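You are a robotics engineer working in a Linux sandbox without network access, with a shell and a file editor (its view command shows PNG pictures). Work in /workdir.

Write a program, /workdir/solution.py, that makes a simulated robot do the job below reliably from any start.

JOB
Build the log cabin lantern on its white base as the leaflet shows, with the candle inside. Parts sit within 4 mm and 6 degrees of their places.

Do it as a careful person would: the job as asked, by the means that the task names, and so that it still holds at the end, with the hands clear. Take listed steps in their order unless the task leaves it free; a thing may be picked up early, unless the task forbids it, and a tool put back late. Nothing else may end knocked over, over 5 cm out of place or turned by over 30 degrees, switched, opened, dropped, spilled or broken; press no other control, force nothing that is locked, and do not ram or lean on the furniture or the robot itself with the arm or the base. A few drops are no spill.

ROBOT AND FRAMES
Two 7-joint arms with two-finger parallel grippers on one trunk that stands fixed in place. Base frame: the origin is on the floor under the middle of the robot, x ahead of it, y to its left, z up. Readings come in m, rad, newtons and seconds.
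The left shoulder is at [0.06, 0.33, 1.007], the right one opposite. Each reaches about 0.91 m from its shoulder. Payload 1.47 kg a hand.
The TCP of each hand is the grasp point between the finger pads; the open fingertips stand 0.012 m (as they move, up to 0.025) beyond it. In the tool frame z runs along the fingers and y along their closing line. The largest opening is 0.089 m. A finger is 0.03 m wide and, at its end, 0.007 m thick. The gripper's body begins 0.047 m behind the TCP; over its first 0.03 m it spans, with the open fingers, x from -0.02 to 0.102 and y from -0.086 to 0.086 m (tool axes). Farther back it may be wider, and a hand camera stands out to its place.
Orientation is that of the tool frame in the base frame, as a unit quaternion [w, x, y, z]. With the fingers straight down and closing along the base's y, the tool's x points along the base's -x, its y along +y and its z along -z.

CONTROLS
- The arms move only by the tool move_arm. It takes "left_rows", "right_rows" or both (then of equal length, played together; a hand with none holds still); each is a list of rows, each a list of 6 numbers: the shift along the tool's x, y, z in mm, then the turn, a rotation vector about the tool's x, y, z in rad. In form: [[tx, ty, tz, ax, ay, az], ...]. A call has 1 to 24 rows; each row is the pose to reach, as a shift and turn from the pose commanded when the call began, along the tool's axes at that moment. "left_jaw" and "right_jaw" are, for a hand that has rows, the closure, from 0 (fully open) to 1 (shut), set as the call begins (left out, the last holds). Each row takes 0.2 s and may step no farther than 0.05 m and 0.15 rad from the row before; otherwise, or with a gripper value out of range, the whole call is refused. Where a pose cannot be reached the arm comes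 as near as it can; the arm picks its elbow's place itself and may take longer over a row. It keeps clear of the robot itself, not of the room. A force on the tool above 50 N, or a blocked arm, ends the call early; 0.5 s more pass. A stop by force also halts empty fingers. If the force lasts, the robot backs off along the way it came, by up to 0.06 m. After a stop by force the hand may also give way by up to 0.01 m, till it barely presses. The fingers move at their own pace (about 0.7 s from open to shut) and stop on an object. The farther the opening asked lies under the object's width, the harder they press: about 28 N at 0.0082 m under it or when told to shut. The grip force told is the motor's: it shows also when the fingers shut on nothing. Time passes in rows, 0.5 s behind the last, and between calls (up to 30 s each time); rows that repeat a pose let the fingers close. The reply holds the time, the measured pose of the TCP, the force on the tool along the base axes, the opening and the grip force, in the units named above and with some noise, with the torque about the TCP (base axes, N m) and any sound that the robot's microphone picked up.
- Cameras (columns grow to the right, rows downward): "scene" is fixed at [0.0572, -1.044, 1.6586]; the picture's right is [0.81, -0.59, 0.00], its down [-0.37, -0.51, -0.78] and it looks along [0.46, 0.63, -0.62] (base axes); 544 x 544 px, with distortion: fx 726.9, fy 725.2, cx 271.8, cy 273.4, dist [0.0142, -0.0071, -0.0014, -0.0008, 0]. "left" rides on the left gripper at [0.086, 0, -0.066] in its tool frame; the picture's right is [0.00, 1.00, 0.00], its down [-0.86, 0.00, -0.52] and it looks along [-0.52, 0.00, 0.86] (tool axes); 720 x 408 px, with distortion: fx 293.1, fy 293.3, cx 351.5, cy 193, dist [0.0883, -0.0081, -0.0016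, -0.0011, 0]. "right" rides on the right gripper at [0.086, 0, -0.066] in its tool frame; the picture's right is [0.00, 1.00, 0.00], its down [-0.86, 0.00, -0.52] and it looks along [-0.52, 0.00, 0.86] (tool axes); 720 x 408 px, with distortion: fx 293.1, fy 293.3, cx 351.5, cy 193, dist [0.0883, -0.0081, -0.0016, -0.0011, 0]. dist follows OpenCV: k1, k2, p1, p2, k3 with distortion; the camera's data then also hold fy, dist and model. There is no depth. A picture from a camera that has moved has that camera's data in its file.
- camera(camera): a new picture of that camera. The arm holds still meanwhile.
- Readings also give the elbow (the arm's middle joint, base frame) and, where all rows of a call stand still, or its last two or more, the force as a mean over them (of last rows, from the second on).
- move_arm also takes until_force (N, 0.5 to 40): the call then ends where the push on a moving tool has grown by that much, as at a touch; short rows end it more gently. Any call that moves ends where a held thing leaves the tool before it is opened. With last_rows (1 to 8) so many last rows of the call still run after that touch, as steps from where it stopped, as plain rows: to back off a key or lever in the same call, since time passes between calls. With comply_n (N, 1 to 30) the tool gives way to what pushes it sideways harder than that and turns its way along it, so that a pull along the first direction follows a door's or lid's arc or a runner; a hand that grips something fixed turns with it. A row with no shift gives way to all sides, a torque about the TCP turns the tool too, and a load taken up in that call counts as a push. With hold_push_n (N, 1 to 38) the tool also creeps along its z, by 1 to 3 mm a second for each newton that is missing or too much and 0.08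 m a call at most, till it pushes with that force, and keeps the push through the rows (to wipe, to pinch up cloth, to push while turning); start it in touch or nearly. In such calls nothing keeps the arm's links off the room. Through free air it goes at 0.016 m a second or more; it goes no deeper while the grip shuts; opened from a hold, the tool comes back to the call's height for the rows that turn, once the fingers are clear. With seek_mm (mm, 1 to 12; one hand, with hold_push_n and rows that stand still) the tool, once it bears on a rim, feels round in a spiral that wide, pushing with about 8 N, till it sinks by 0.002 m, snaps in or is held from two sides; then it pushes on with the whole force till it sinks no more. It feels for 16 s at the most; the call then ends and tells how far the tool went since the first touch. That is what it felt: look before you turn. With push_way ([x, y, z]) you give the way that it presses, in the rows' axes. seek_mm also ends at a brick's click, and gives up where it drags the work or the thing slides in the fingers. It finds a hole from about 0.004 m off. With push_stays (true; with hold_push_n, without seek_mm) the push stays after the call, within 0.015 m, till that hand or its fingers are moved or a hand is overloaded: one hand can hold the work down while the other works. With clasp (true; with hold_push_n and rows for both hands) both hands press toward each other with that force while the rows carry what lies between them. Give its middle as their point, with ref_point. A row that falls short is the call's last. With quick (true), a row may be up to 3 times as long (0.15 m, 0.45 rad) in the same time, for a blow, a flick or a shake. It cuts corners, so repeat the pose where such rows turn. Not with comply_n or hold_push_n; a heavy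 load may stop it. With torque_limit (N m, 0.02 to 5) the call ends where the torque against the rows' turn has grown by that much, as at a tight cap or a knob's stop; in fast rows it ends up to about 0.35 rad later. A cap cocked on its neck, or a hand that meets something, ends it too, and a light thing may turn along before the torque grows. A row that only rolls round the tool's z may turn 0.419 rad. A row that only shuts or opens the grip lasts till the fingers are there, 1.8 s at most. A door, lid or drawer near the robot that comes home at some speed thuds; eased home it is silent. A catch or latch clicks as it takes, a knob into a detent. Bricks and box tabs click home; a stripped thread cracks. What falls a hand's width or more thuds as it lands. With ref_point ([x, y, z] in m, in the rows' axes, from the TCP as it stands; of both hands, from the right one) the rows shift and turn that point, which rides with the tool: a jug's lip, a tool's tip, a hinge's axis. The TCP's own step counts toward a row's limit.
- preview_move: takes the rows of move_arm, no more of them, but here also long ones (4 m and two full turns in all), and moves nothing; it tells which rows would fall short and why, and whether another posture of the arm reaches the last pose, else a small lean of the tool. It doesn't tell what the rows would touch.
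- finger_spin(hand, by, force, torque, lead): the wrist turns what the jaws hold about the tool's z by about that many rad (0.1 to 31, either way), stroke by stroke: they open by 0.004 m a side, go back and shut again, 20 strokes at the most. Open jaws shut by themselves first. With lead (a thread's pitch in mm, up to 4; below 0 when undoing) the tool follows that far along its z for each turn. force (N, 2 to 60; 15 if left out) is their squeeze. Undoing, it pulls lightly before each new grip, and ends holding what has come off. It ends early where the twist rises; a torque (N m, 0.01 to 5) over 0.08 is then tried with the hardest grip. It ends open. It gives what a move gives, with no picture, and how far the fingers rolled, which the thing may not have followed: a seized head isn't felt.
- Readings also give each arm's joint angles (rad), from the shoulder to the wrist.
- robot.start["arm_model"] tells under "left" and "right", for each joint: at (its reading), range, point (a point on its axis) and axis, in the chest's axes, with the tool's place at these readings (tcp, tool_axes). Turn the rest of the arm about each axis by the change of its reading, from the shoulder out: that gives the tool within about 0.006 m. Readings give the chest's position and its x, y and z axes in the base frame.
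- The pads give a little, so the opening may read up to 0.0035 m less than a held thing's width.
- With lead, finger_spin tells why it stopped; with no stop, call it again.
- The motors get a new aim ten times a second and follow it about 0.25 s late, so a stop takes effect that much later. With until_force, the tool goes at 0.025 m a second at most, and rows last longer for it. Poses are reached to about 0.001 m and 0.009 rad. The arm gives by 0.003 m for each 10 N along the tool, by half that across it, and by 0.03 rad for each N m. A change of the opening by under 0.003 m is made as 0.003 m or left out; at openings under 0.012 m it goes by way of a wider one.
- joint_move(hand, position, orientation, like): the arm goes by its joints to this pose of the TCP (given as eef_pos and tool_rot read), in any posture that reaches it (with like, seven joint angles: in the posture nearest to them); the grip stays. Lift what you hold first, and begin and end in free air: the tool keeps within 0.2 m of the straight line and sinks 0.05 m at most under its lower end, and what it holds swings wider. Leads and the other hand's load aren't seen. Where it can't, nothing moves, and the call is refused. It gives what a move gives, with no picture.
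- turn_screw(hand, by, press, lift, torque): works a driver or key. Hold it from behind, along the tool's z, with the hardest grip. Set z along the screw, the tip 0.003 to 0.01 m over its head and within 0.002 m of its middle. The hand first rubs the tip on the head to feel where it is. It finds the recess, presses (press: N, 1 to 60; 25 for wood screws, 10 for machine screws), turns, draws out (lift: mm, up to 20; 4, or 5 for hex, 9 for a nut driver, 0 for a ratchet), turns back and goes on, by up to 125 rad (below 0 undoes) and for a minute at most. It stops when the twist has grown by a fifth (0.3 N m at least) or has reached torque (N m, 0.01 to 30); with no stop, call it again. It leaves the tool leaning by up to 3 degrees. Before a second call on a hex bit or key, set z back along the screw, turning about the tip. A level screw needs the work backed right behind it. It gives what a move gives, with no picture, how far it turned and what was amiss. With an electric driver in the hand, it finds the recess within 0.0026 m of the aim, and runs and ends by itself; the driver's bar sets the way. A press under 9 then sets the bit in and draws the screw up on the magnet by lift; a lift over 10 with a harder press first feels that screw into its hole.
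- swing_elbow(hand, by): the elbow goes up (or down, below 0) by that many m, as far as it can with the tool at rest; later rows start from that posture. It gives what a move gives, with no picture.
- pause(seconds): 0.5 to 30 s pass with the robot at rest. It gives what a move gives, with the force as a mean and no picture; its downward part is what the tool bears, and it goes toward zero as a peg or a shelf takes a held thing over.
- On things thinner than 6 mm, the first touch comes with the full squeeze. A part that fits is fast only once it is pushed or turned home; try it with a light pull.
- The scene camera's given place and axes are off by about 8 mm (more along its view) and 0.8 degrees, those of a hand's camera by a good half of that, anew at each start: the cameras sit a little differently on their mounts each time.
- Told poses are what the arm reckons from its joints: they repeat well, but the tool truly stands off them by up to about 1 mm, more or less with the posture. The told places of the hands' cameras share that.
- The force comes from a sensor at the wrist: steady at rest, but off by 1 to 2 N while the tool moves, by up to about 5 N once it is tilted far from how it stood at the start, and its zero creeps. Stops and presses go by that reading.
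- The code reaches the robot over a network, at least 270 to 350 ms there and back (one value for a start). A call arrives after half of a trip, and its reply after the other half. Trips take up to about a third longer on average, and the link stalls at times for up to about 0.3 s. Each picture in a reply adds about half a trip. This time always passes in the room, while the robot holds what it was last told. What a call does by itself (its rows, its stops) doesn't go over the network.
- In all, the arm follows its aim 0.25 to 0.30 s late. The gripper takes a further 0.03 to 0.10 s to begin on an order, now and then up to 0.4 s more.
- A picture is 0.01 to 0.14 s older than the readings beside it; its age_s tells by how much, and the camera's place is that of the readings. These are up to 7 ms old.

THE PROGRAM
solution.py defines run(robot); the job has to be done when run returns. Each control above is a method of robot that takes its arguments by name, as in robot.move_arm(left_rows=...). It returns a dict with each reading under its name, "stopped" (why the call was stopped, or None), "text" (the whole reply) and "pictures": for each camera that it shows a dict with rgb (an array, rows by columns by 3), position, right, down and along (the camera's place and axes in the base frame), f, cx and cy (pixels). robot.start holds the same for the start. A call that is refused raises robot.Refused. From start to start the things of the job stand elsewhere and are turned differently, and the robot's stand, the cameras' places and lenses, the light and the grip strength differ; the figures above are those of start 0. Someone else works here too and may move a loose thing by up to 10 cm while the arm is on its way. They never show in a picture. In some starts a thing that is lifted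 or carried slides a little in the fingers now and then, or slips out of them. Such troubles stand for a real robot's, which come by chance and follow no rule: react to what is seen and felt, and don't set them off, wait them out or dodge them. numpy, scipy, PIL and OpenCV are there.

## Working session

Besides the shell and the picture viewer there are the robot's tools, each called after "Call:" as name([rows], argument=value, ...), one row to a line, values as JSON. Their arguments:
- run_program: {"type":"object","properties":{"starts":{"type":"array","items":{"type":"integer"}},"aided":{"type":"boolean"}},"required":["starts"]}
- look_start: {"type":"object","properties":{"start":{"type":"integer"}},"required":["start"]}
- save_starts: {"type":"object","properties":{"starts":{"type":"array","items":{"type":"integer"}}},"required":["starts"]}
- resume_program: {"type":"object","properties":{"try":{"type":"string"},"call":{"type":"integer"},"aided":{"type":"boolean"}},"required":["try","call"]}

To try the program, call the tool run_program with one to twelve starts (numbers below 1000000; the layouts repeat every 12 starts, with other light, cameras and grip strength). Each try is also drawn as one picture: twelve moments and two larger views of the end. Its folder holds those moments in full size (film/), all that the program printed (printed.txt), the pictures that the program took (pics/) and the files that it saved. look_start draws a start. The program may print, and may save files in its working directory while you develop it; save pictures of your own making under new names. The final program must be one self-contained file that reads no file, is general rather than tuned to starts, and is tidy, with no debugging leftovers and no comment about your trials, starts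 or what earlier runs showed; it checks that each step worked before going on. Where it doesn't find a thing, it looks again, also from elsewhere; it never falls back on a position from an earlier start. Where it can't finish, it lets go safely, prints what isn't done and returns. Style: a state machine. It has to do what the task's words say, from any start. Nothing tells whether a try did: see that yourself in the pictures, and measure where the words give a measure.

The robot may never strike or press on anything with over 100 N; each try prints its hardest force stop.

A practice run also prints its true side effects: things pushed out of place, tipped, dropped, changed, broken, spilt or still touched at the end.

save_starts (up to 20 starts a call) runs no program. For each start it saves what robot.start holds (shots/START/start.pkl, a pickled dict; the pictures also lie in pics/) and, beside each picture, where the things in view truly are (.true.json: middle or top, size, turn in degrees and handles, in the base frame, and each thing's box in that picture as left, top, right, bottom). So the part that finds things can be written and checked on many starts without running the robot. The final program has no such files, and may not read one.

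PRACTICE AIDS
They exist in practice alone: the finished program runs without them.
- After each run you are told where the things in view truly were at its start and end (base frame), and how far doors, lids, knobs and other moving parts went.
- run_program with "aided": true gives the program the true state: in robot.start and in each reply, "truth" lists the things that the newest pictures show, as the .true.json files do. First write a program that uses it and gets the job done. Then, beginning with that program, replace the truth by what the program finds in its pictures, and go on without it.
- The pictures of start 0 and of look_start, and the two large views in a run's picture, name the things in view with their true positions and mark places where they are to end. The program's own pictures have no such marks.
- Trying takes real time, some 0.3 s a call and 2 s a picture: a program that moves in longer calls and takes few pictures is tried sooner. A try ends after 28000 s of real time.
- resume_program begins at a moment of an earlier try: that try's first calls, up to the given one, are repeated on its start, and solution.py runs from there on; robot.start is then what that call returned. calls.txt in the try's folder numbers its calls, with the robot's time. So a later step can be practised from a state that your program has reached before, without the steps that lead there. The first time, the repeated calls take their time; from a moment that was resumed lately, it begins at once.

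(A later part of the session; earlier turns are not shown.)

```bash
cd /workdir; cat > w/lib0.py <<'E'
import numpy as np, cv2, pickle, json, time
from scipy.spatial.transform import Rotation as Rot
def quat_R(q): return Rot.from_quat([q[1],q[2],q[3],q[0]]).as_matrix()
def R_quat(R):
    q=Rot.from_matrix(R).as_quat(); return [float(q[3]),float(q[0]),float(q[1]),float(q[2])]
DOWN=np.diag([-1.,1,-1])
def rz(a): return Rot.from_rotvec([0,0,a]).as_matrix()
def ry(a): return Rot.from_rotvec([0,a,0]).as_matrix()
def rx(a): return Rot.from_rotvec([a,0,0]).as_matrix()
class Arm:
    def __init__(s,robot,h):
        s.robot=robot; s.h=h; s.r=robot.start; s.sync()
    def sync(s):
        s.p=np.array(s.r[s.h+'_eef_pos']); s.R=quat_R(s.r[s.h+'_tool_rot'])
    def go(s,p,R=None,jaw=None,step=0.04,turn=0.14,hold=0,**kw):
        p=np.array(p,float); R=s.R if R is None else R
        p0,R0=s.p,s.R
        w=Rot.from_matrix(R0.T@R).as_rotvec()
        n=max(1,int(np.ceil(max(np.linalg.norm(p-p0)/step,np.linalg.norm(w)/turn))))
        poses=[(p0+(p-p0)*i/n,R0@Rot.from_rotvec(w*i/n).as_matrix()) for i in range(1,n+1)]+[(p,R)]*hold
        while poses:
            ch,poses=poses[:24],poses[24:]
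            rows=[[float(v) for v in np.r_[s.R.T@(a-s.p)*1000,Rot.from_matrix(s.R.T@b).as_rotvec()]] for a,b in ch]
            k={s.h+'_rows':rows}
            if jaw is not None: k[s.h+'_jaw']=jaw
            s.r=s.robot.move_arm(**k,**kw)
            s.p,s.R=ch[-1]
            if s.r['stopped']:
                print('stopped',s.r['stopped']); s.sync(); break
        e=np.array(s.r[s.h+'_eef_pos'])-p
        print(s.h,'go',np.round(p,4),'err',np.round(e*1000,1),'rot',np.round(Rot.from_matrix(quat_R(s.r[s.h+'_tool_rot'])@R.T).as_rotvec(),3),'q',s.r[s.h+'_joint angles'],'t',s.r['t'],list(s.r['pictures']))
        return s.r
    def pic(s):
        return s.robot.camera(camera=s.h)['pictures'][s.h]
    def campose(s,c,target,yaw=0.0):
        d=np.array(target)-np.array(c); d/=np.linalg.norm(d)
        az=np.arctan2(d[1],d[0]); tilt=np.arccos(-d[2])-np.arcsin(0.5162)
        R=rz(az)@ry(-tilt)@DOWN
        return np.array(c)-R@np.array([0.086,0,-0.066]),R
E
cat w/lib0.py > solution.py; cat >> solution.py <<'E'
def run(robot):
    L=Arm(robot,'left'); Rr=Arm(robot,'right')
    print(robot.start.get('truth'))
    Rr.go([0.42,-0.35,1.08])
    r=L.go(*L.campose([0.62,0.10,1.05],[0.93,0.10,0.88]))
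    print(r['text']); print(r.keys())
    L.pic()
    for y in (0.22,0.10,-0.02):
        L.go(*L.campose([0.76,y,1.08],[0.98,y,0.99])); L.pic()
    for y in (-0.02,0.10,0.22):
        L.go(*L.campose([0.74,y,0.98],[0.95,y,0.88])); L.pic()
    for y in (0.22,0.10,-0.02):
        L.go(*L.campose([0.72,y,0.93],[0.93,y,0.81])); L.pic()
    L.go([0.6,0.1,1.0],DOWN)
E
```

```text
(no output)
```

Call:
run_program(starts=[0], aided=true)

```text
start 0: the program ran to its end; ended at 30 s after 22 calls; force stops 0; side effects: none; picture: runs/002_start0/film.png
truly, at the start (base frame, m): cabin base middle [0.71, -0.048, 0.755], turned -88.0 degrees; battery candle middle [0.553, 0.07, 0.758], turned -73.0 degrees; long dark log middle [0.65, 0.216, 0.751], turned -95.0 degrees; long dark log middle [0.792, 0.249, 0.751], turned -91.0 degrees; short log middle [0.579, -0.231, 0.751], turned -1.0 degrees; short log middle [0.583, -0.29, 0.751], turned -2.0 degrees; long pale log middle [0.534, 0.221, 0.751], turned -83.0 degrees; long pale log middle [0.702, 0.228, 0.751], turned -89.0 degrees; short log middle [0.594, -0.353, 0.751], turned 10.0 degrees; short log middle [0.584, -0.41, 0.751], turned -1.0 degrees; long pale log middle [0.589, 0.235, 0.751], turned -90.0 degrees; long pale log middle [0.747, 0.216, 0.751], turned -89.0 degrees; gable middle [0.643, 0.364, 0.773], turned 3.0 degrees; gable middle [0.766, -0.523, 0.773], turned 20.0 degrees; ridge beam middle [0.918, -0.34, 0.76], turned -83.0 degrees; roof board middle [0.542, -0.084, 0.751], turned -88.0 degrees
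truly, at the end (base frame, m): cabin base middle [0.71, -0.048, 0.755], turned -88.0 degrees; battery candle middle [0.553, 0.07, 0.758], turned -73.0 degrees; long dark log middle [0.65, 0.216, 0.751], turned -95.0 degrees; long dark log middle [0.792, 0.249, 0.751], turned -91.0 degrees; short log middle [0.579, -0.231, 0.751], turned -1.0 degrees; short log middle [0.583, -0.29, 0.751], turned -2.0 degrees; long pale log middle [0.534, 0.221, 0.751], turned -83.0 degrees; long pale log middle [0.702, 0.228, 0.751], turned -89.0 degrees; short log middle [0.594, -0.353, 0.751], turned 10.0 degrees; short log middle [0.584, -0.41, 0.751], turned -1.0 degrees; long pale log middle [0.589, 0.235, 0.751], turned -90.0 degrees; long pale log middle [0.747, 0.216, 0.751], turned -89.0 degrees; gable middle [0.766, -0.523, 0.773], turned 20.0 degrees; ridge beam middle [0.918, -0.34, 0.76], turned -83.0 degrees; roof board middle [0.542, -0.084, 0.751], turned -88.0 degrees; roof board middle [0.739, -0.357, 0.751], turned -93.0 degrees
888
left_gripper_force: 0.0
left_joint angles: [0.559, 0.456, -0.236, 1.442, -0.112, 0.766, -2.71]
left_elbow: [0.215, 0.248, 1.248]
right_eef_pos: [0.4202, -0.3493, 1.0803]
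right_tool_rot: [0.0, 0.001, 1.0, 0.0]
right_force: [0.2, 0.0, -0.1]
right_wrist_torque: [-0.01, 0.03, 0.0]
right_grip_width: 0.0888
right_gripper_force: 0.0
right_joint angles: [1.222, -0.766, -0.855, 2.068, -0.552, 1.625, -2.644]
right_elbow: [0.0358, -0.5109, 1.2421]
left joints allow a turn about the tool's z of: [0.349, -6.283]
chest position: [-0.0001, 0.0, 1.0071]
chest axes: [[1.0, 0.0, 0.0], [0.0, 1.0, 0.0], [0.0, 0.0, 1.0]]
dict_keys(['stopped', 'text', 't', 'left_eef_pos', 'left_tool_rot', 'left_force', 'left_wrist_torque', 'left_grip_width', 'left_gripper_force', 'left_joint angles', 'left_elbow', 'right_eef_pos', 'right_tool_rot', 'right_force', 'right_wrist_torque', 'right_grip_width', 'right_gripper_force', 'right_joint angles', 'right_elbow', "left joints allow a turn about the tool's z of", 'chest position', 'chest axes', 'truth', 'pictures'])
left go [0.8684 0.22   1.0784] err [-0.2 -0.8  0.5] rot [-0.002 -0.001 -0.001] q [0.201, 1.023, -0.176, 0.435, 0.068, 1.054, -2.997] t 8.0 []
left go [0.8684 0.1    1.0784] err [ -1.7 109.9  -0. ] rot [-0.002 -0.001 -0.001] q [0.208, 1.063, -0.18, 0.361, 0.065, 1.089, -2.981] t 9.6 []
left go [ 0.8684 -0.02    1.0784] err [ -3.9 211.7  -1.3] rot [-0.004 -0.005 -0.001] q [0.241, 1.016, -0.169, 0.457, 0.033, 1.038, -2.951] t 11.8 []
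left go [ 0.8481 -0.02    0.9724] err [ -3.5 210.9  -1.2] rot [-0.001 -0.008 -0.002] q [0.291, 0.819, -0.161, 1.082, 0.0, 0.668, -2.929] t 14.5 []
left go [0.8481 0.1    0.9724] err [ -3.2 209.3  -2.2] rot [-0.001 -0.006 -0.002] q [-0.073, 0.752, 0.155, 1.197, -0.19, 0.613, -3.012] t 17.1 []
left go [0.8481 0.22   0.9724] err [ -3.1 208.6  -1.8] rot [-0.001 -0.008 -0.002] q [-0.483, 0.859, 0.576, 1.124, -0.489, 0.688, -3.063] t 19.7 []
left go [0.8273 0.22   0.9143] err [ -2.6 211.   -2. ] rot [-0.002 -0.004 -0.001] q [-0.504, 0.869, 0.555, 1.23, -0.503, 0.653, -3.044] t 22.2 []
left go [0.8273 0.1    0.9143] err [ -3.6 212.   -2.8] rot [-0.002 -0.004 -0.001] q [-0.312, 0.82, 0.496, 1.288, -0.571, 0.634, -2.808] t 24.8 []
left go [ 0.8273 -0.02    0.9143] err [ -3.4 210.8  -2.5] rot [-0.001 -0.002 -0.002] q [-0.077, 0.866, 0.44, 1.176, -0.628, 0.707, -2.616] t 26.8 []
left go [0.6 0.1 1. ] err [ -3.6 212.2  -2.6] rot [-0.004 -0.012  0.002] q [-0.553, 0.243, 0.658, 1.71, -0.155, 1.229, -2.998] t 29.5 []
```

```bash
cd /workdir; ls -R runs/002_start0 | head -80; cat runs/002_start0/calls.txt | cut -c1-250; head -c 3000 runs/002_start0/printed.txt
```

```text
runs/002_start0:
calls.txt
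film
film.png
pics
printed.txt
solution.py

runs/002_start0/film:
00_0s.png
01_5s.png
02_5s.png
03_12s.png
04_12s.png
05_17s.png
06_17s.png
07_22s.png
08_22s.png
09_30s.png
10_30s.png
11_30s.png

runs/002_start0/pics:
000_left.json
000_left.png
000_right.json
000_right.png
000_scene.json
000_scene.png
003_left.json
003_left.png
006_left.json
006_left.png
008_left.json
008_left.png
011_left.json
011_left.png
013_left.json
013_left.png
016_left.json
016_left.png
018_left.json
018_left.png
021_left.json
021_left.png
023_left.json
023_left.png
025_left.json
025_left.png
1 2.3 s move_arm
2 4.9 s move_arm
3 5.1 s camera
4 8.0 s move_arm
5 8.2 s camera
6 9.6 s move_arm
7 9.8 s camera
8 11.8 s move_arm
9 12.1 s camera
10 14.5 s move_arm
11 14.8 s camera
12 17.1 s move_arm
13 17.4 s camera
14 19.7 s move_arm
15 20.0 s camera
16 22.2 s move_arm
17 22.4 s camera
18 24.8 s move_arm
19 25.1 s camera
20 26.8 s move_arm
21 27.1 s camera
22 29.5 s move_arm
[{'name': 'cabin base', 'centre': [0.71, -0.048, 0.755], 'size': [0.29, 0.17, 0.03], 'yaw': -88.0, 'tilt': 0, 'foot_top_z': [0.74, 0.77]}, {'name': 'battery candle', 'centre': [0.553, 0.07, 0.758], 'size': [0.038, 0.038, 0.036], 'yaw': -73.0, 'tilt': 0, 'foot_top_z': [0.74, 0.776]}, {'name': 'long dark log', 'centre': [0.65, 0.216, 0.751], 'size': [0.19, 0.023, 0.022], 'yaw': -95.0, 'tilt': 0, 'foot_top_z': [0.74, 0.762]}, {'name': 'long dark log', 'centre': [0.792, 0.249, 0.751], 'size': [0.19, 0.023, 0.022], 'yaw': -91.0, 'tilt': 0, 'foot_top_z': [0.74, 0.762]}, {'name': 'short log', 'centre': [0.579, -0.231, 0.751], 'size': [0.15, 0.023, 0.022], 'yaw': -1.0, 'tilt': 0, 'foot_top_z': [0.74, 0.762]}, {'name': 'short log', 'centre': [0.583, -0.29, 0.751], 'size': [0.15, 0.023, 0.022], 'yaw': -2.0, 'tilt': 0, 'foot_top_z': [0.74, 0.762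]}, {'name': 'long pale log', 'centre': [0.534, 0.221, 0.751], 'size': [0.19, 0.023, 0.022], 'yaw': -83.0, 'tilt': 0, 'foot_top_z': [0.74, 0.762]}, {'name': 'long pale log', 'centre': [0.702, 0.228, 0.751], 'size': [0.19, 0.023, 0.022], 'yaw': -89.0, 'tilt': 0, 'foot_top_z': [0.74, 0.762]}, {'name': 'short log', 'centre': [0.594, -0.353, 0.751], 'size': [0.15, 0.023, 0.022], 'yaw': 10.0, 'tilt': 0, 'foot_top_z': [0.74, 0.762]}, {'name': 'short log', 'centre': [0.584, -0.41, 0.751], 'size': [0.15, 0.023, 0.022], 'yaw': -1.0, 'tilt': 0, 'foot_top_z': [0.74, 0.762]}, {'name': 'long pale log', 'centre': [0.589, 0.235, 0.751], 'size': [0.19, 0.023, 0.022], 'yaw': -90.0, 'tilt': 0, 'foot_top_z': [0.74, 0.762]}, {'name': 'long pale log', 'centre': [0.747, 0.216, 0.751], 'size': [0.19, 0.023, 0.022], 'yaw': -89.0, 'tilt': 0, 'foot_top_z': [0.74, 0.762]}, {'name': 'gable', 'centre': [0.643, 0.364, 0.773], 'size': [0.172, 0.022, 0.066], 'yaw': 3.0, 'tilt': 0, 'foot_top_z': [0.74, 0.806]}, {'name': 'gable', 'centre': [0.766, -0.523, 0.773], 'size': [0.172, 0.022, 0.066], 'yaw': 20.0, 'tilt': 0, 'foot_top_z': [0.74, 0.806]}, {'name': 'ridge beam', 'centre': [0.918, -0.34, 0.76], 'size': [0.196, 0.018, 0.04], 'yaw': -83.0, 'tilt': 0, 'foot_top_z': [0.74, 0.78]}, {'name': 'roof board', 'centre': [0.542, -0.084, 0.751], 'size': [0.2, 0.081, 0.023], 'yaw': -88.0, 'tilt': 0, 'foot_top_z': [0.74, 0.763]}]
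right go [ 0.42 -0.35  1.08] err [0.2 0.8 0.4] rot [0. 0. 0.] q [1.223, -0.764, -0.855, 2.068, -0.55, 1.627, -2.644] t 2.3 []
left go [0.7275 0.1    1.0362] err [ 0.5  0.  -0.4] rot [-0.002  0.005 -0.001] q [0.559, 0.456, -0.236, 1.442, -0.112, 0.766, -2.71] t 4.9 []
t: 4.9
left_eef_pos: [0.728, 0.1, 1.0358]
left_tool_rot: [0.258, 0.0, 0.966, -0.001]
left_force: [0.2, 0.4, 0.0]
left_wrist_torque: [-0.06, 0.04, -0.03]
left_grip_width: 0.0888
left_gripper_force: 0.0
left_joint angles: [0.559, 0.456, -0.236, 1.442, -0.112, 0.766, -2.71]
left_elbow: [0.215, 0.248, 1.248]
right_eef_pos: [0.4202, -0.3493, 1.0803]
right_tool_rot: [0.0, 0.001, 1.0, 0.0]
right_force: [0.2, 0.0, -0.1]
right_wrist_torque: [-0.01, 0.03, 0.0]
right_grip_width: 0.
```

View /workdir/runs/002_start0/film.png

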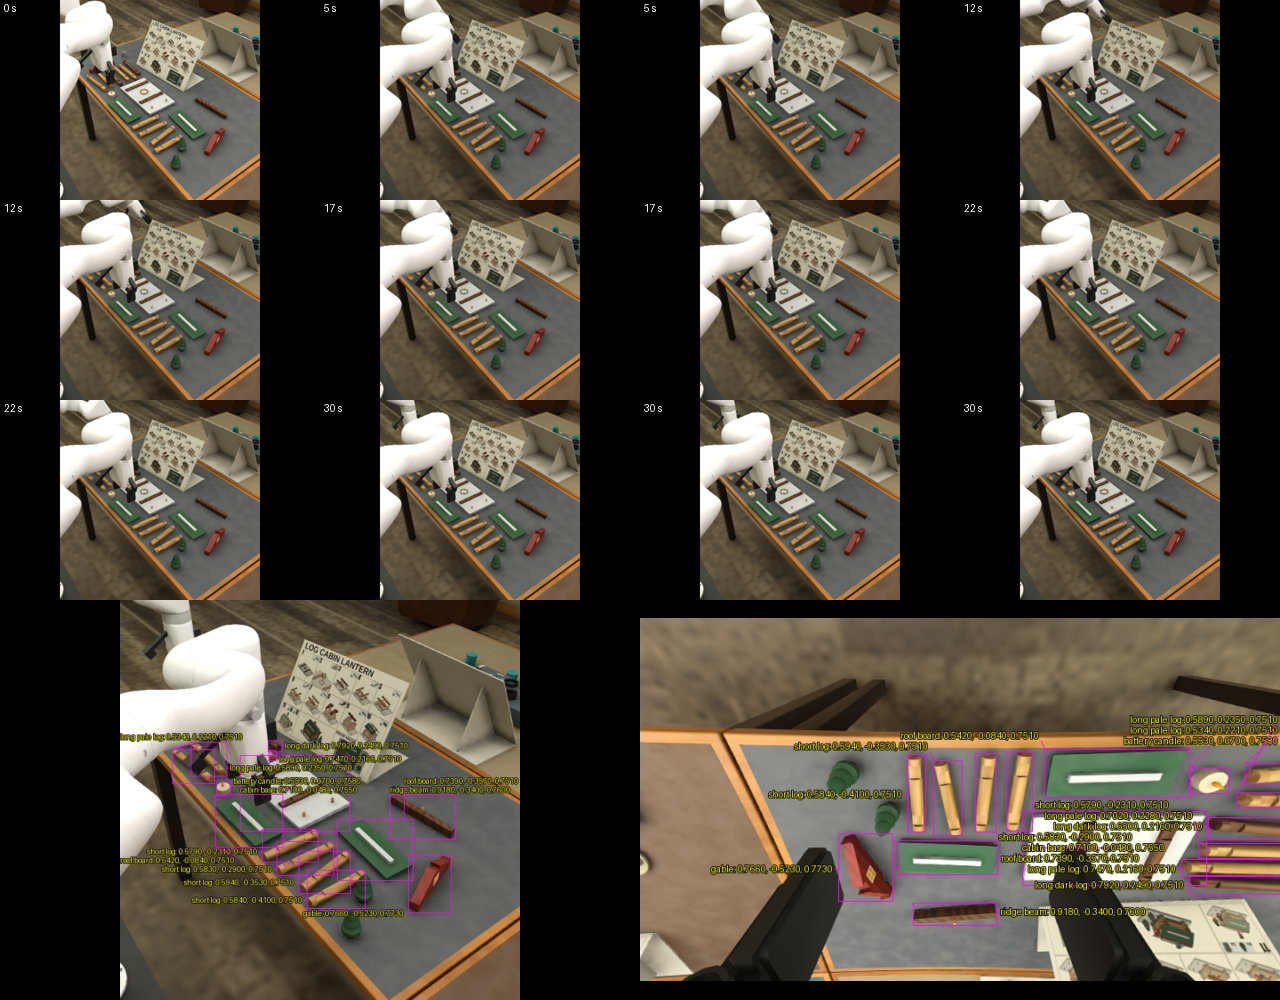

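```bash
cd /workdir; python3 -c "
import cv2,numpy as np
d='runs/002_start0/pics/'
ims=[cv2.imread(d+f'{n:03d}_left.png')[::-1,::-1] for n in (3,6,11,13,21,25)]
cv2.imwrite('w/a.png',np.vstack([np.hstack(ims[i*2:i*2+2]) for i in range(3)]))
"
```

```text
(no output)
```

View /workdir/w/a.png

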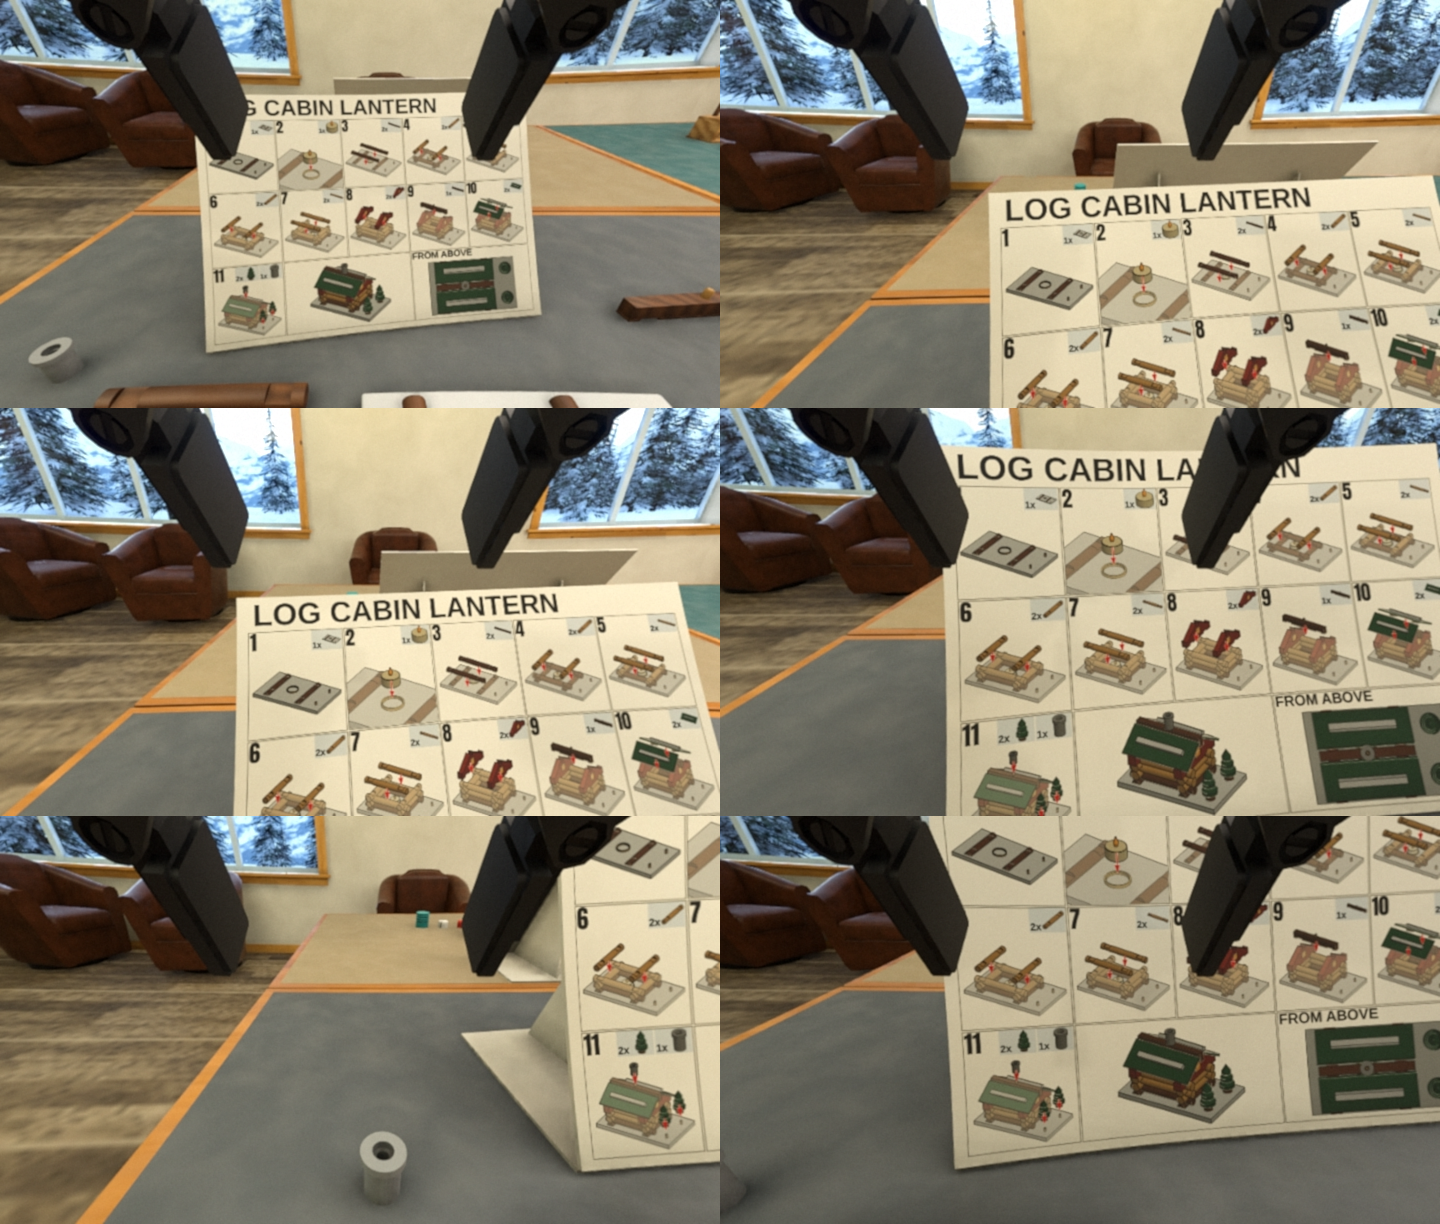

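```bash
cd /workdir; python3 -c "
import cv2,numpy as np
d='runs/002_start0/pics/'
a=cv2.imread(d+'025_left.png')[::-1,::-1][0:360,220:720]
cv2.imwrite('w/a.png',cv2.resize(a,None,fx=3.2,fy=3.2,interpolation=cv2.INTER_CUBIC))
a=cv2.imread(d+'013_left.png')[::-1,::-1][40:408,220:720]
cv2.imwrite('w/b.png',cv2.resize(a,None,fx=3.2,fy=3.2,interpolation=cv2.INTER_CUBIC))
"
```

```text
(no output)
```

View /workdir/w/a.png

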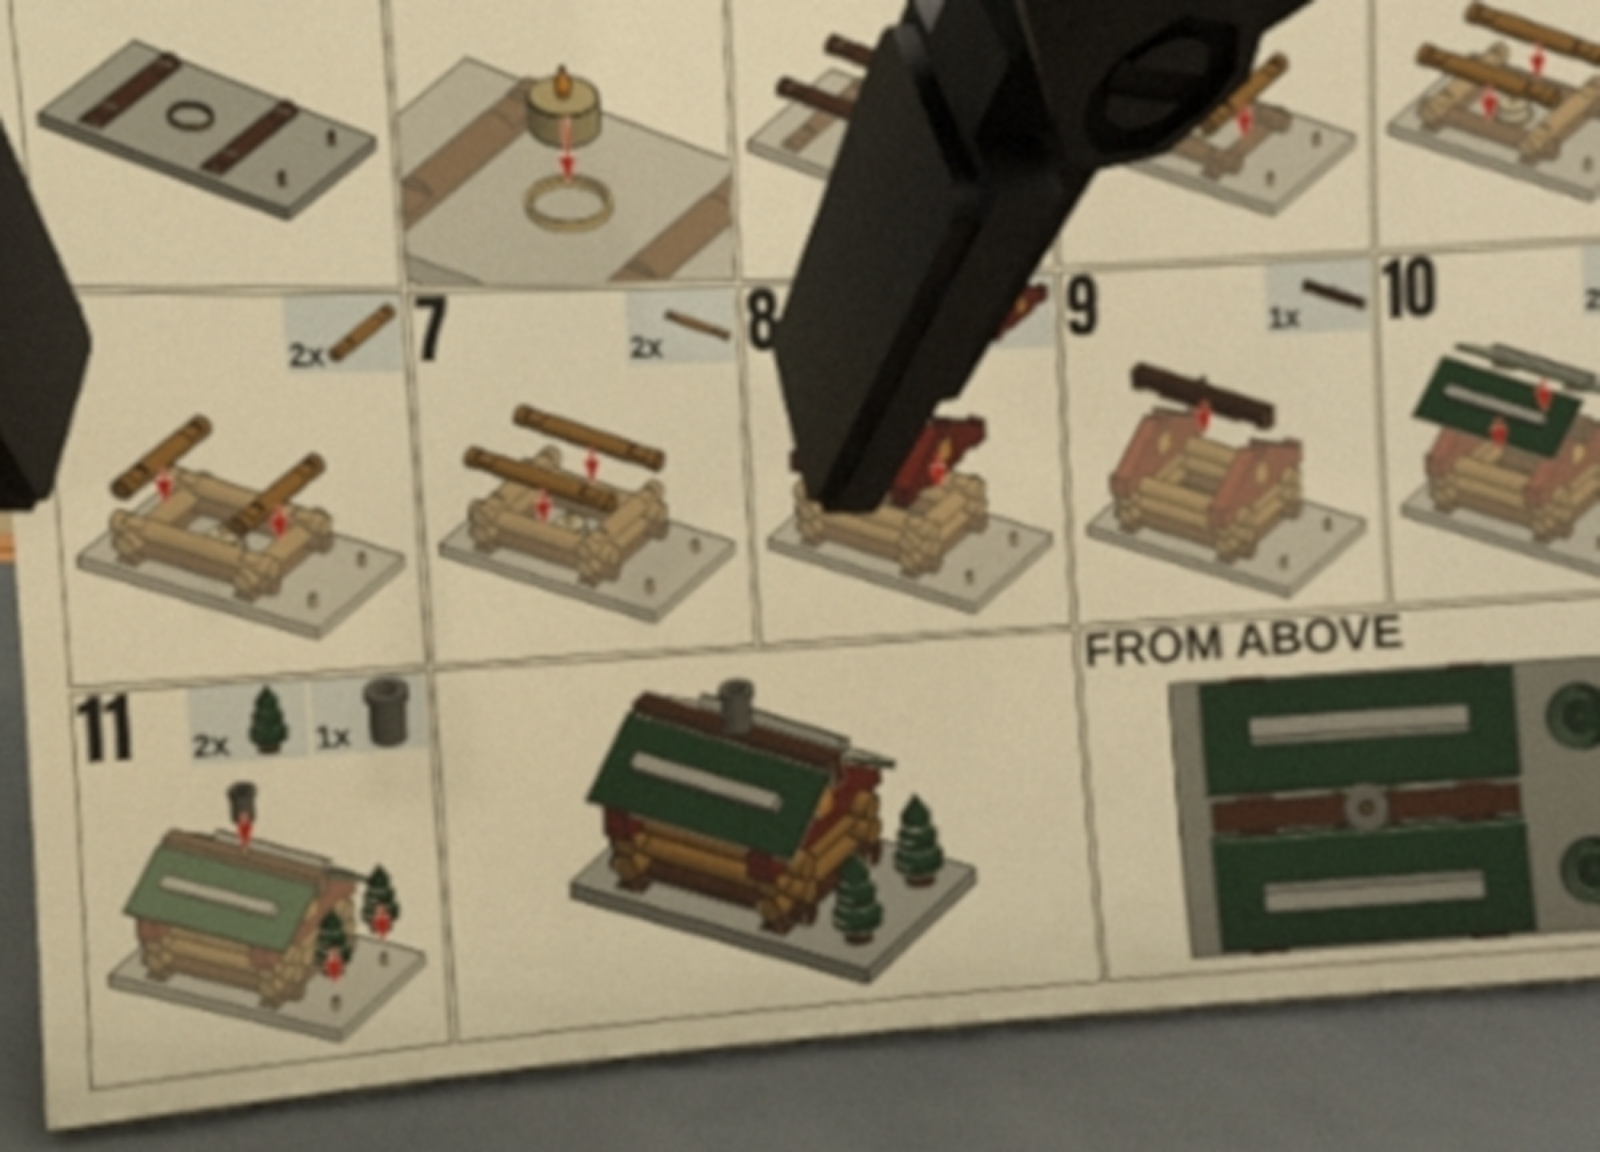

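View /workdir/w/b.png

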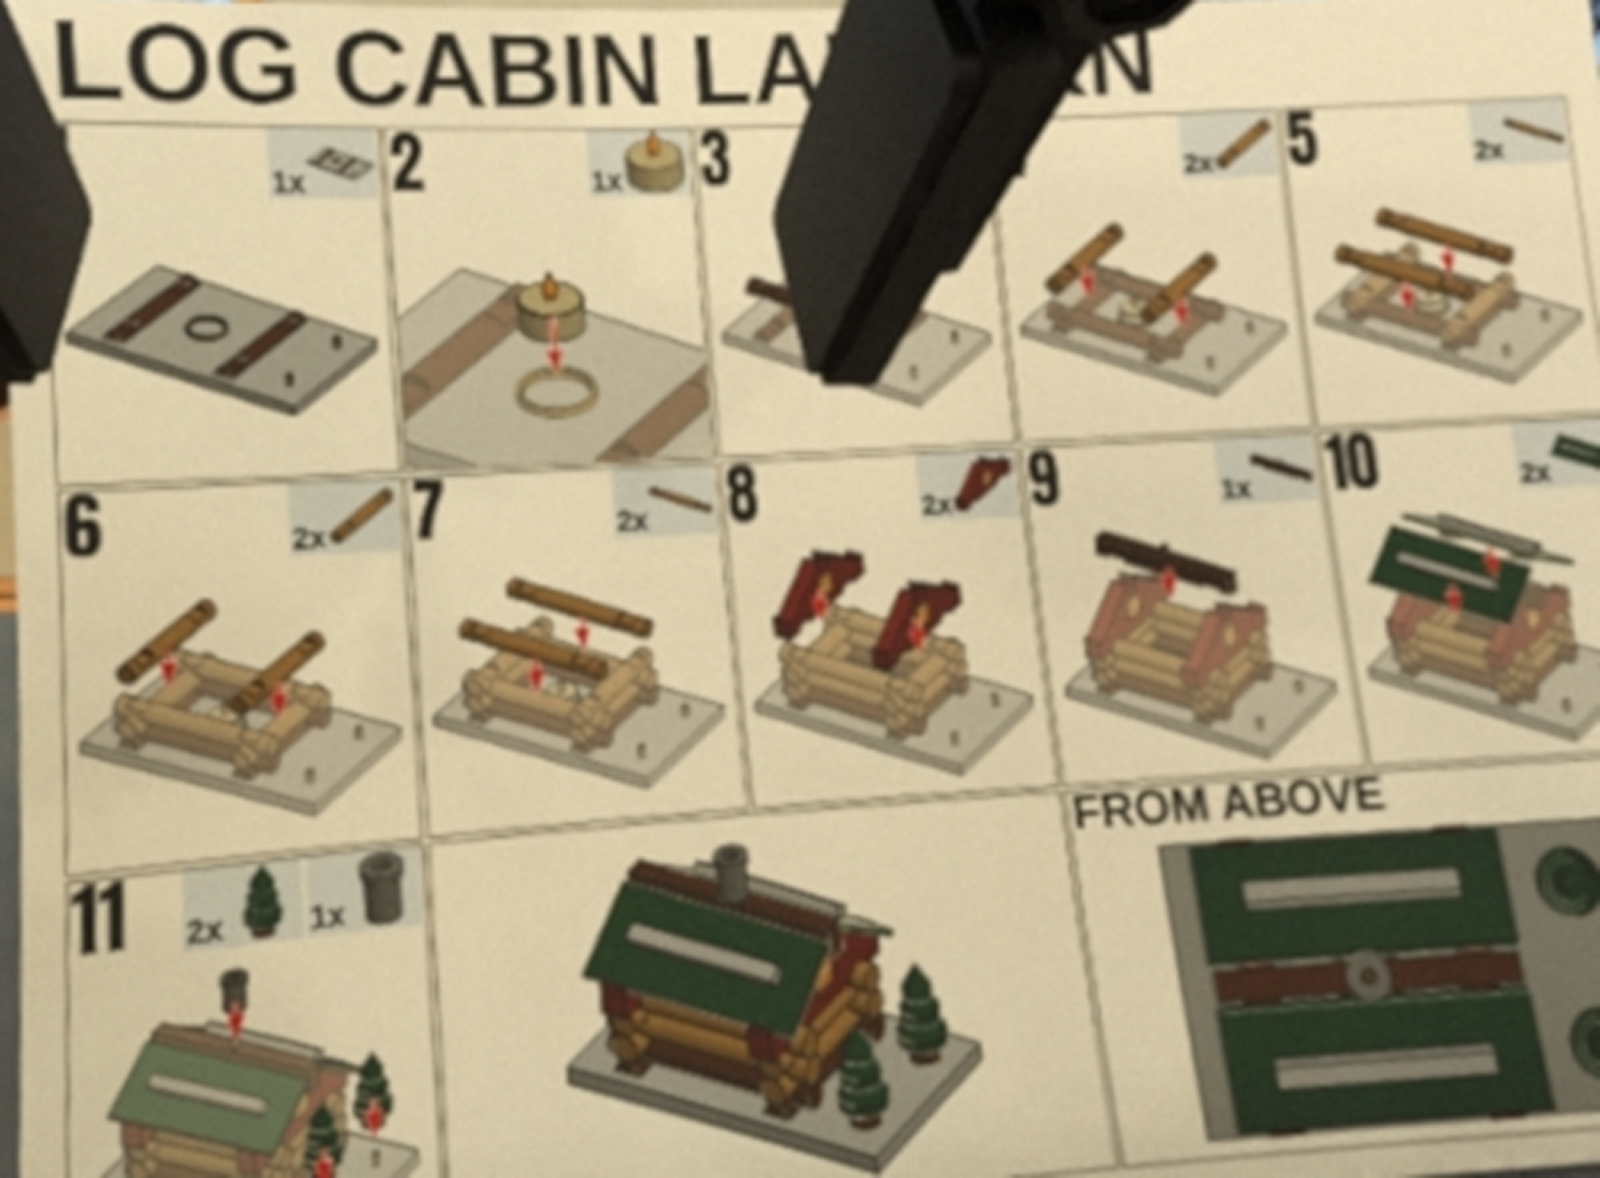

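```bash
cd /workdir; python3 -c "
import pickle,numpy as np,cv2,json
ims=[]
for i in range(12):
    s=pickle.load(open(f'shots/{i}/start.pkl','rb'))
    for h in ('left','right'):
        p=s['pictures'][h]
        g=cv2.cvtColor(p['rgb'],cv2.COLOR_RGB2GRAY).astype(float)
        print(i,h,p['f'],p['fy'],p['cx'],p['cy'],p['dist'],round(g.mean()),np.percentile(np.hypot(cv2.Sobel(g,6,1,0),cv2.Sobel(g,6,0,1)),99.5).round(), p['position']-np.array(s[h+'_eef_pos']))
    ims.append(s['pictures']['left']['rgb'][100:,:,::-1])
cv2.imwrite('w/a.png',np.vstack([np.hstack(ims[i*2:i*2+2]) for i in range(6)]))
"
```

```text
0 left 293.1 293.3 351.5 193.0 [ 0.0883 -0.0081 -0.0016 -0.0011  0.    ] 116 413.0 [-0.0863 -0.0002  0.0669]
0 right 293.1 293.3 351.5 193.0 [ 0.0883 -0.0081 -0.0016 -0.0011  0.    ] 124 416.0 [-0.0866  0.      0.0662]
1 left 293.1 293.3 351.5 193.0 [ 0.0883 -0.0081 -0.0016 -0.0011  0.    ] 112 380.0 [-0.0871  0.0007  0.0673]
1 right 293.1 293.3 351.5 193.0 [ 0.0883 -0.0081 -0.0016 -0.0011  0.    ] 105 502.0 [-0.0865 -0.0001  0.0664]
2 left 293.1 293.3 351.5 193.0 [ 0.0883 -0.0081 -0.0016 -0.0011  0.    ] 100 485.0 [-0.0864  0.0008  0.0678]
2 right 293.1 293.3 351.5 193.0 [ 0.0883 -0.0081 -0.0016 -0.0011  0.    ] 101 477.0 [-0.0862  0.0002  0.066 ]
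3 left 293.1 293.3 351.5 193.0 [ 0.0883 -0.0081 -0.0016 -0.0011  0.    ] 100 323.0 [-0.087  -0.0005  0.0674]
3 right 293.1 293.3 351.5 193.0 [ 0.0883 -0.0081 -0.0016 -0.0011  0.    ] 93 415.0 [-0.0864  0.      0.0658]
4 left 293.1 293.3 351.5 193.0 [ 0.0883 -0.0081 -0.0016 -0.0011  0.    ] 109 561.0 [-8.65e-02  1.00e-04  6.69e-02]
4 right 293.1 293.3 351.5 193.0 [ 0.0883 -0.0081 -0.0016 -0.0011  0.    ] 95 421.0 [-0.0864  0.      0.0659]
5 left 293.1 293.3 351.5 193.0 [ 0.0883 -0.0081 -0.0016 -0.0011  0.    ] 97 514.0 [-0.0864 -0.0005  0.0675]
5 right 293.1 293.3 351.5 193.0 [ 0.0883 -0.0081 -0.0016 -0.0011  0.    ] 101 477.0 [-0.0866  0.0003  0.0656]
6 left 293.1 293.3 351.5 193.0 [ 0.0883 -0.0081 -0.0016 -0.0011  0.    ] 110 405.0 [-0.086   0.0004  0.0655]
6 right 293.1 293.3 351.5 193.0 [ 0.0883 -0.0081 -0.0016 -0.0011  0.    ] 99 463.0 [-0.0868 -0.0003  0.066 ]
7 left 293.1 293.3 351.5 193.0 [ 0.0883 -0.0081 -0.0016 -0.0011  0.    ] 109 550.0 [-0.0869  0.0003  0.0669]
7 right 293.1 293.3 351.5 193.0 [ 0.0883 -0.0081 -0.0016 -0.0011  0.    ] 107 473.0 [-8.65e-02 -1.00e-04  6.59e-02]
8 left 293.1 293.3 351.5 193.0 [ 0.0883 -0.0081 -0.0016 -0.0011  0.    ] 119 503.0 [-0.0857 -0.0004  0.0669]
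8 right 293.1 293.3 351.5 193.0 [ 0.0883 -0.0081 -0.0016 -0.0011  0.    ] 91 476.0 [-0.0863  0.0003  0.0659]
9 left 293.1 293.3 351.5 193.0 [ 0.0883 -0.0081 -0.0016 -0.0011  0.    ] 124 507.0 [-0.086  -0.0005  0.0658]
9 right 293.1 293.3 351.5 193.0 [ 0.0883 -0.0081 -0.0016 -0.0011  0.    ] 92 391.0 [-0.0865  0.0004  0.0659]
10 left 293.1 293.3 351.5 193.0 [ 0.0883 -0.0081 -0.0016 -0.0011  0.    ] 108 426.0 [-0.0869  0.0003  0.0673]
10 right 293.1 293.3 351.5 193.0 [ 0.0883 -0.0081 -0.0016 -0.0011  0.    ] 115 461.0 [-0.0865  0.      0.0661]
11 left 293.1 293.3 351.5 193.0 [ 0.0883 -0.0081 -0.0016 -0.0011  0.    ] 93 376.0 [-0.0871  0.0003  0.0671]
11 right 293.1 293.3 351.5 193.0 [ 0.0883 -0.0081 -0.0016 -0.0011  0.    ] 105 493.0 [-0.0863 -0.0001  0.066 ]
```

View /workdir/w/a.png

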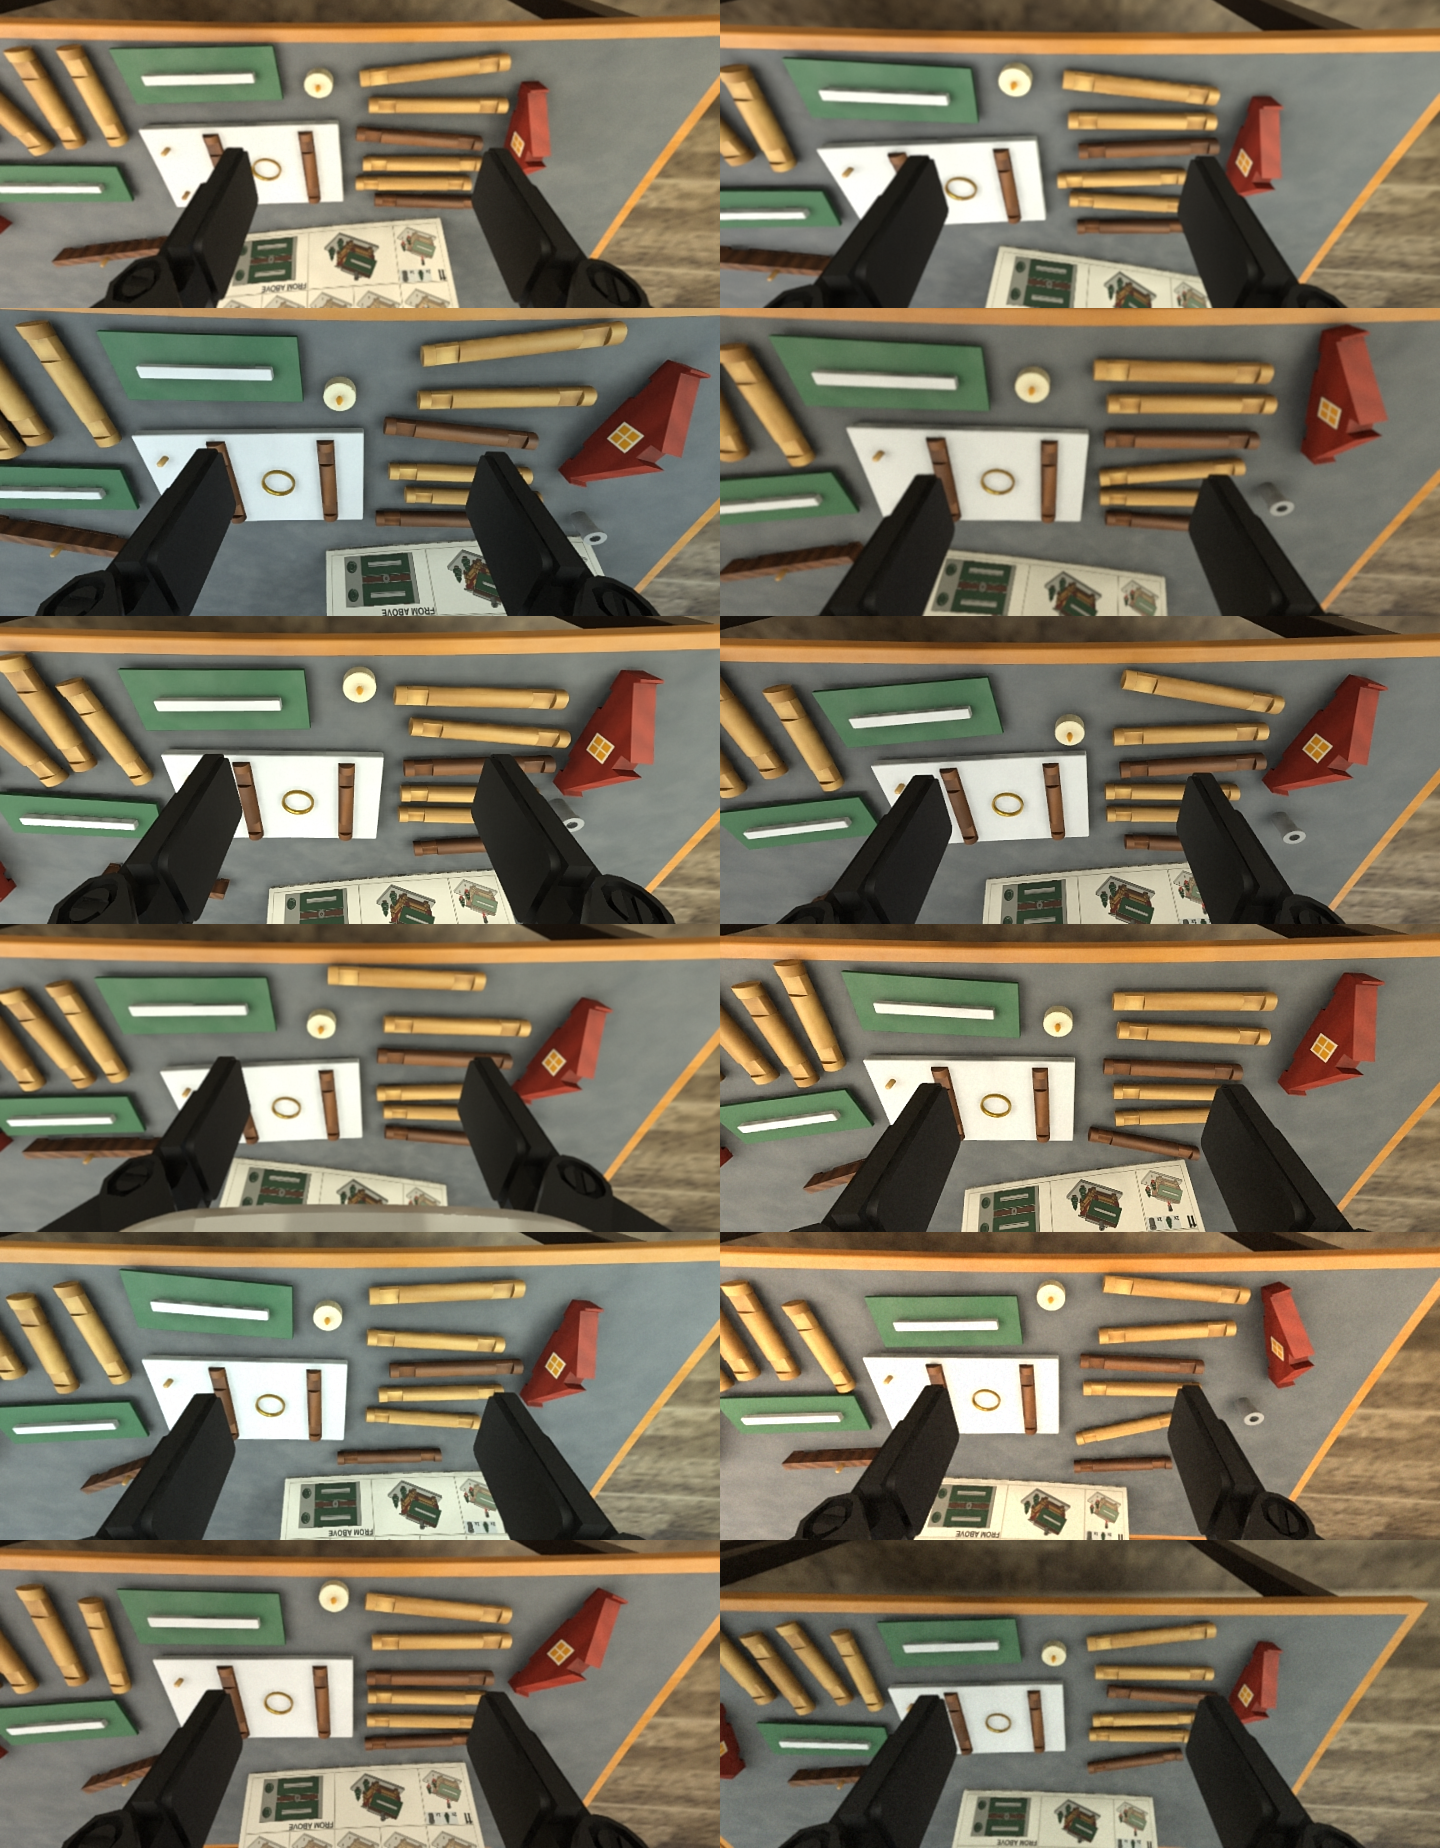

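```bash
cd /workdir; cat > w/kin0.py <<'E'
import numpy as np, pickle
from scipy.spatial.transform import Rotation as Rot
np.set_printoptions(precision=4,suppress=True,linewidth=160)
s=pickle.load(open('shots/0/start.pkl','rb'))
def fk(m,q):
    R=np.eye(3); t=np.zeros(3); pts=[]; axs=[]
    for a,p,q0,qi in zip(m['axis'],m['point'],m['at'],q):
        a=np.array(a);a/=np.linalg.norm(a);p=np.array(p)
        pts.append(R@p+t); axs.append(R@a)
        Ri=Rot.from_rotvec(a*(qi-q0)).as_matrix()
        t=t+R@(p-Ri@p); R=R@Ri
    return R@np.array(m['tcp'])+t, R@np.array(m['tool_axes']).T, np.array(pts),np.array(axs)
for h in ('left','right'):
    m=s['arm_model'][h]
    p,R,pts,axs=fk(m,np.zeros(7))
    print(h,p,'\n',R,'\n',pts,'\n',axs)
    for q4 in (-0.05,0,0.1,0.2,0.3,0.4,0.5,0.6,0.8,1.0):
        q=np.zeros(7);q[3]=q4
        _,_,pts,_=fk(m,q); print(q4,np.linalg.norm(pts[5]-pts[0]))
E
python3 w/kin0.py
```

```text
left [-0.0411  0.3299  0.8822] 
 [[-1.     -0.0001 -0.0002]
 [ 0.0001 -1.     -0.    ]
 [-0.0002 -0.      1.    ]] 
 [[ 0.06    0.33    0.    ]
 [ 0.06    0.33    0.    ]
 [ 0.06    0.33    0.293 ]
 [ 0.1125  0.33    0.293 ]
 [ 0.035   0.33    0.6354]
 [ 0.035   0.33    0.6354]
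 [-0.0411  0.33    0.7324]] 
 [[ 0.      0.     -1.    ]
 [ 0.0001  1.      0.    ]
 [-0.     -0.     -1.    ]
 [ 0.0001  1.     -0.    ]
 [ 0.0001  0.     -1.    ]
 [ 0.0001  1.      0.0001]
 [ 0.0002  0.     -1.    ]]
-0.05 0.632492731825677
0 0.6358906042738177
0.1 0.6415009619573118
0.2 0.6455192861141519
0.3 0.6479353213867377
0.4 0.6487429042166779
0.5 0.6479399747901268
0.6 0.6455285810514084
0.8 0.6359090993303222
1.0 0.619982649770782
right [-0.0411 -0.33    0.8824] 
 [[-1.     -0.0001 -0.    ]
 [ 0.0001 -1.     -0.0001]
 [-0.     -0.0001  1.    ]] 
 [[ 0.06   -0.33    0.    ]
 [ 0.06   -0.33    0.    ]
 [ 0.06   -0.33    0.293 ]
 [ 0.1125 -0.33    0.293 ]
 [ 0.0349 -0.33    0.6355]
 [ 0.0349 -0.33    0.6355]
 [-0.0411 -0.33    0.7326]] 
 [[ 0.      0.      1.    ]
 [ 0.0001  1.      0.    ]
 [-0.      0.      1.    ]
 [-0.      1.      0.0001]
 [ 0.     -0.      1.    ]
 [ 0.0001  1.      0.0001]
 [-0.     -0.0001  1.    ]]
-0.05 0.632600089408345
0 0.6359960055236357
0.1 0.6416022870709431
0.2 0.6456163249813976
0.3 0.6480278740655553
0.4 0.6488307817519652
0.5 0.6480229999990292
0.6 0.6456065892816464
0.8 0.6359766334459622
1.0 0.6200392197962734
```

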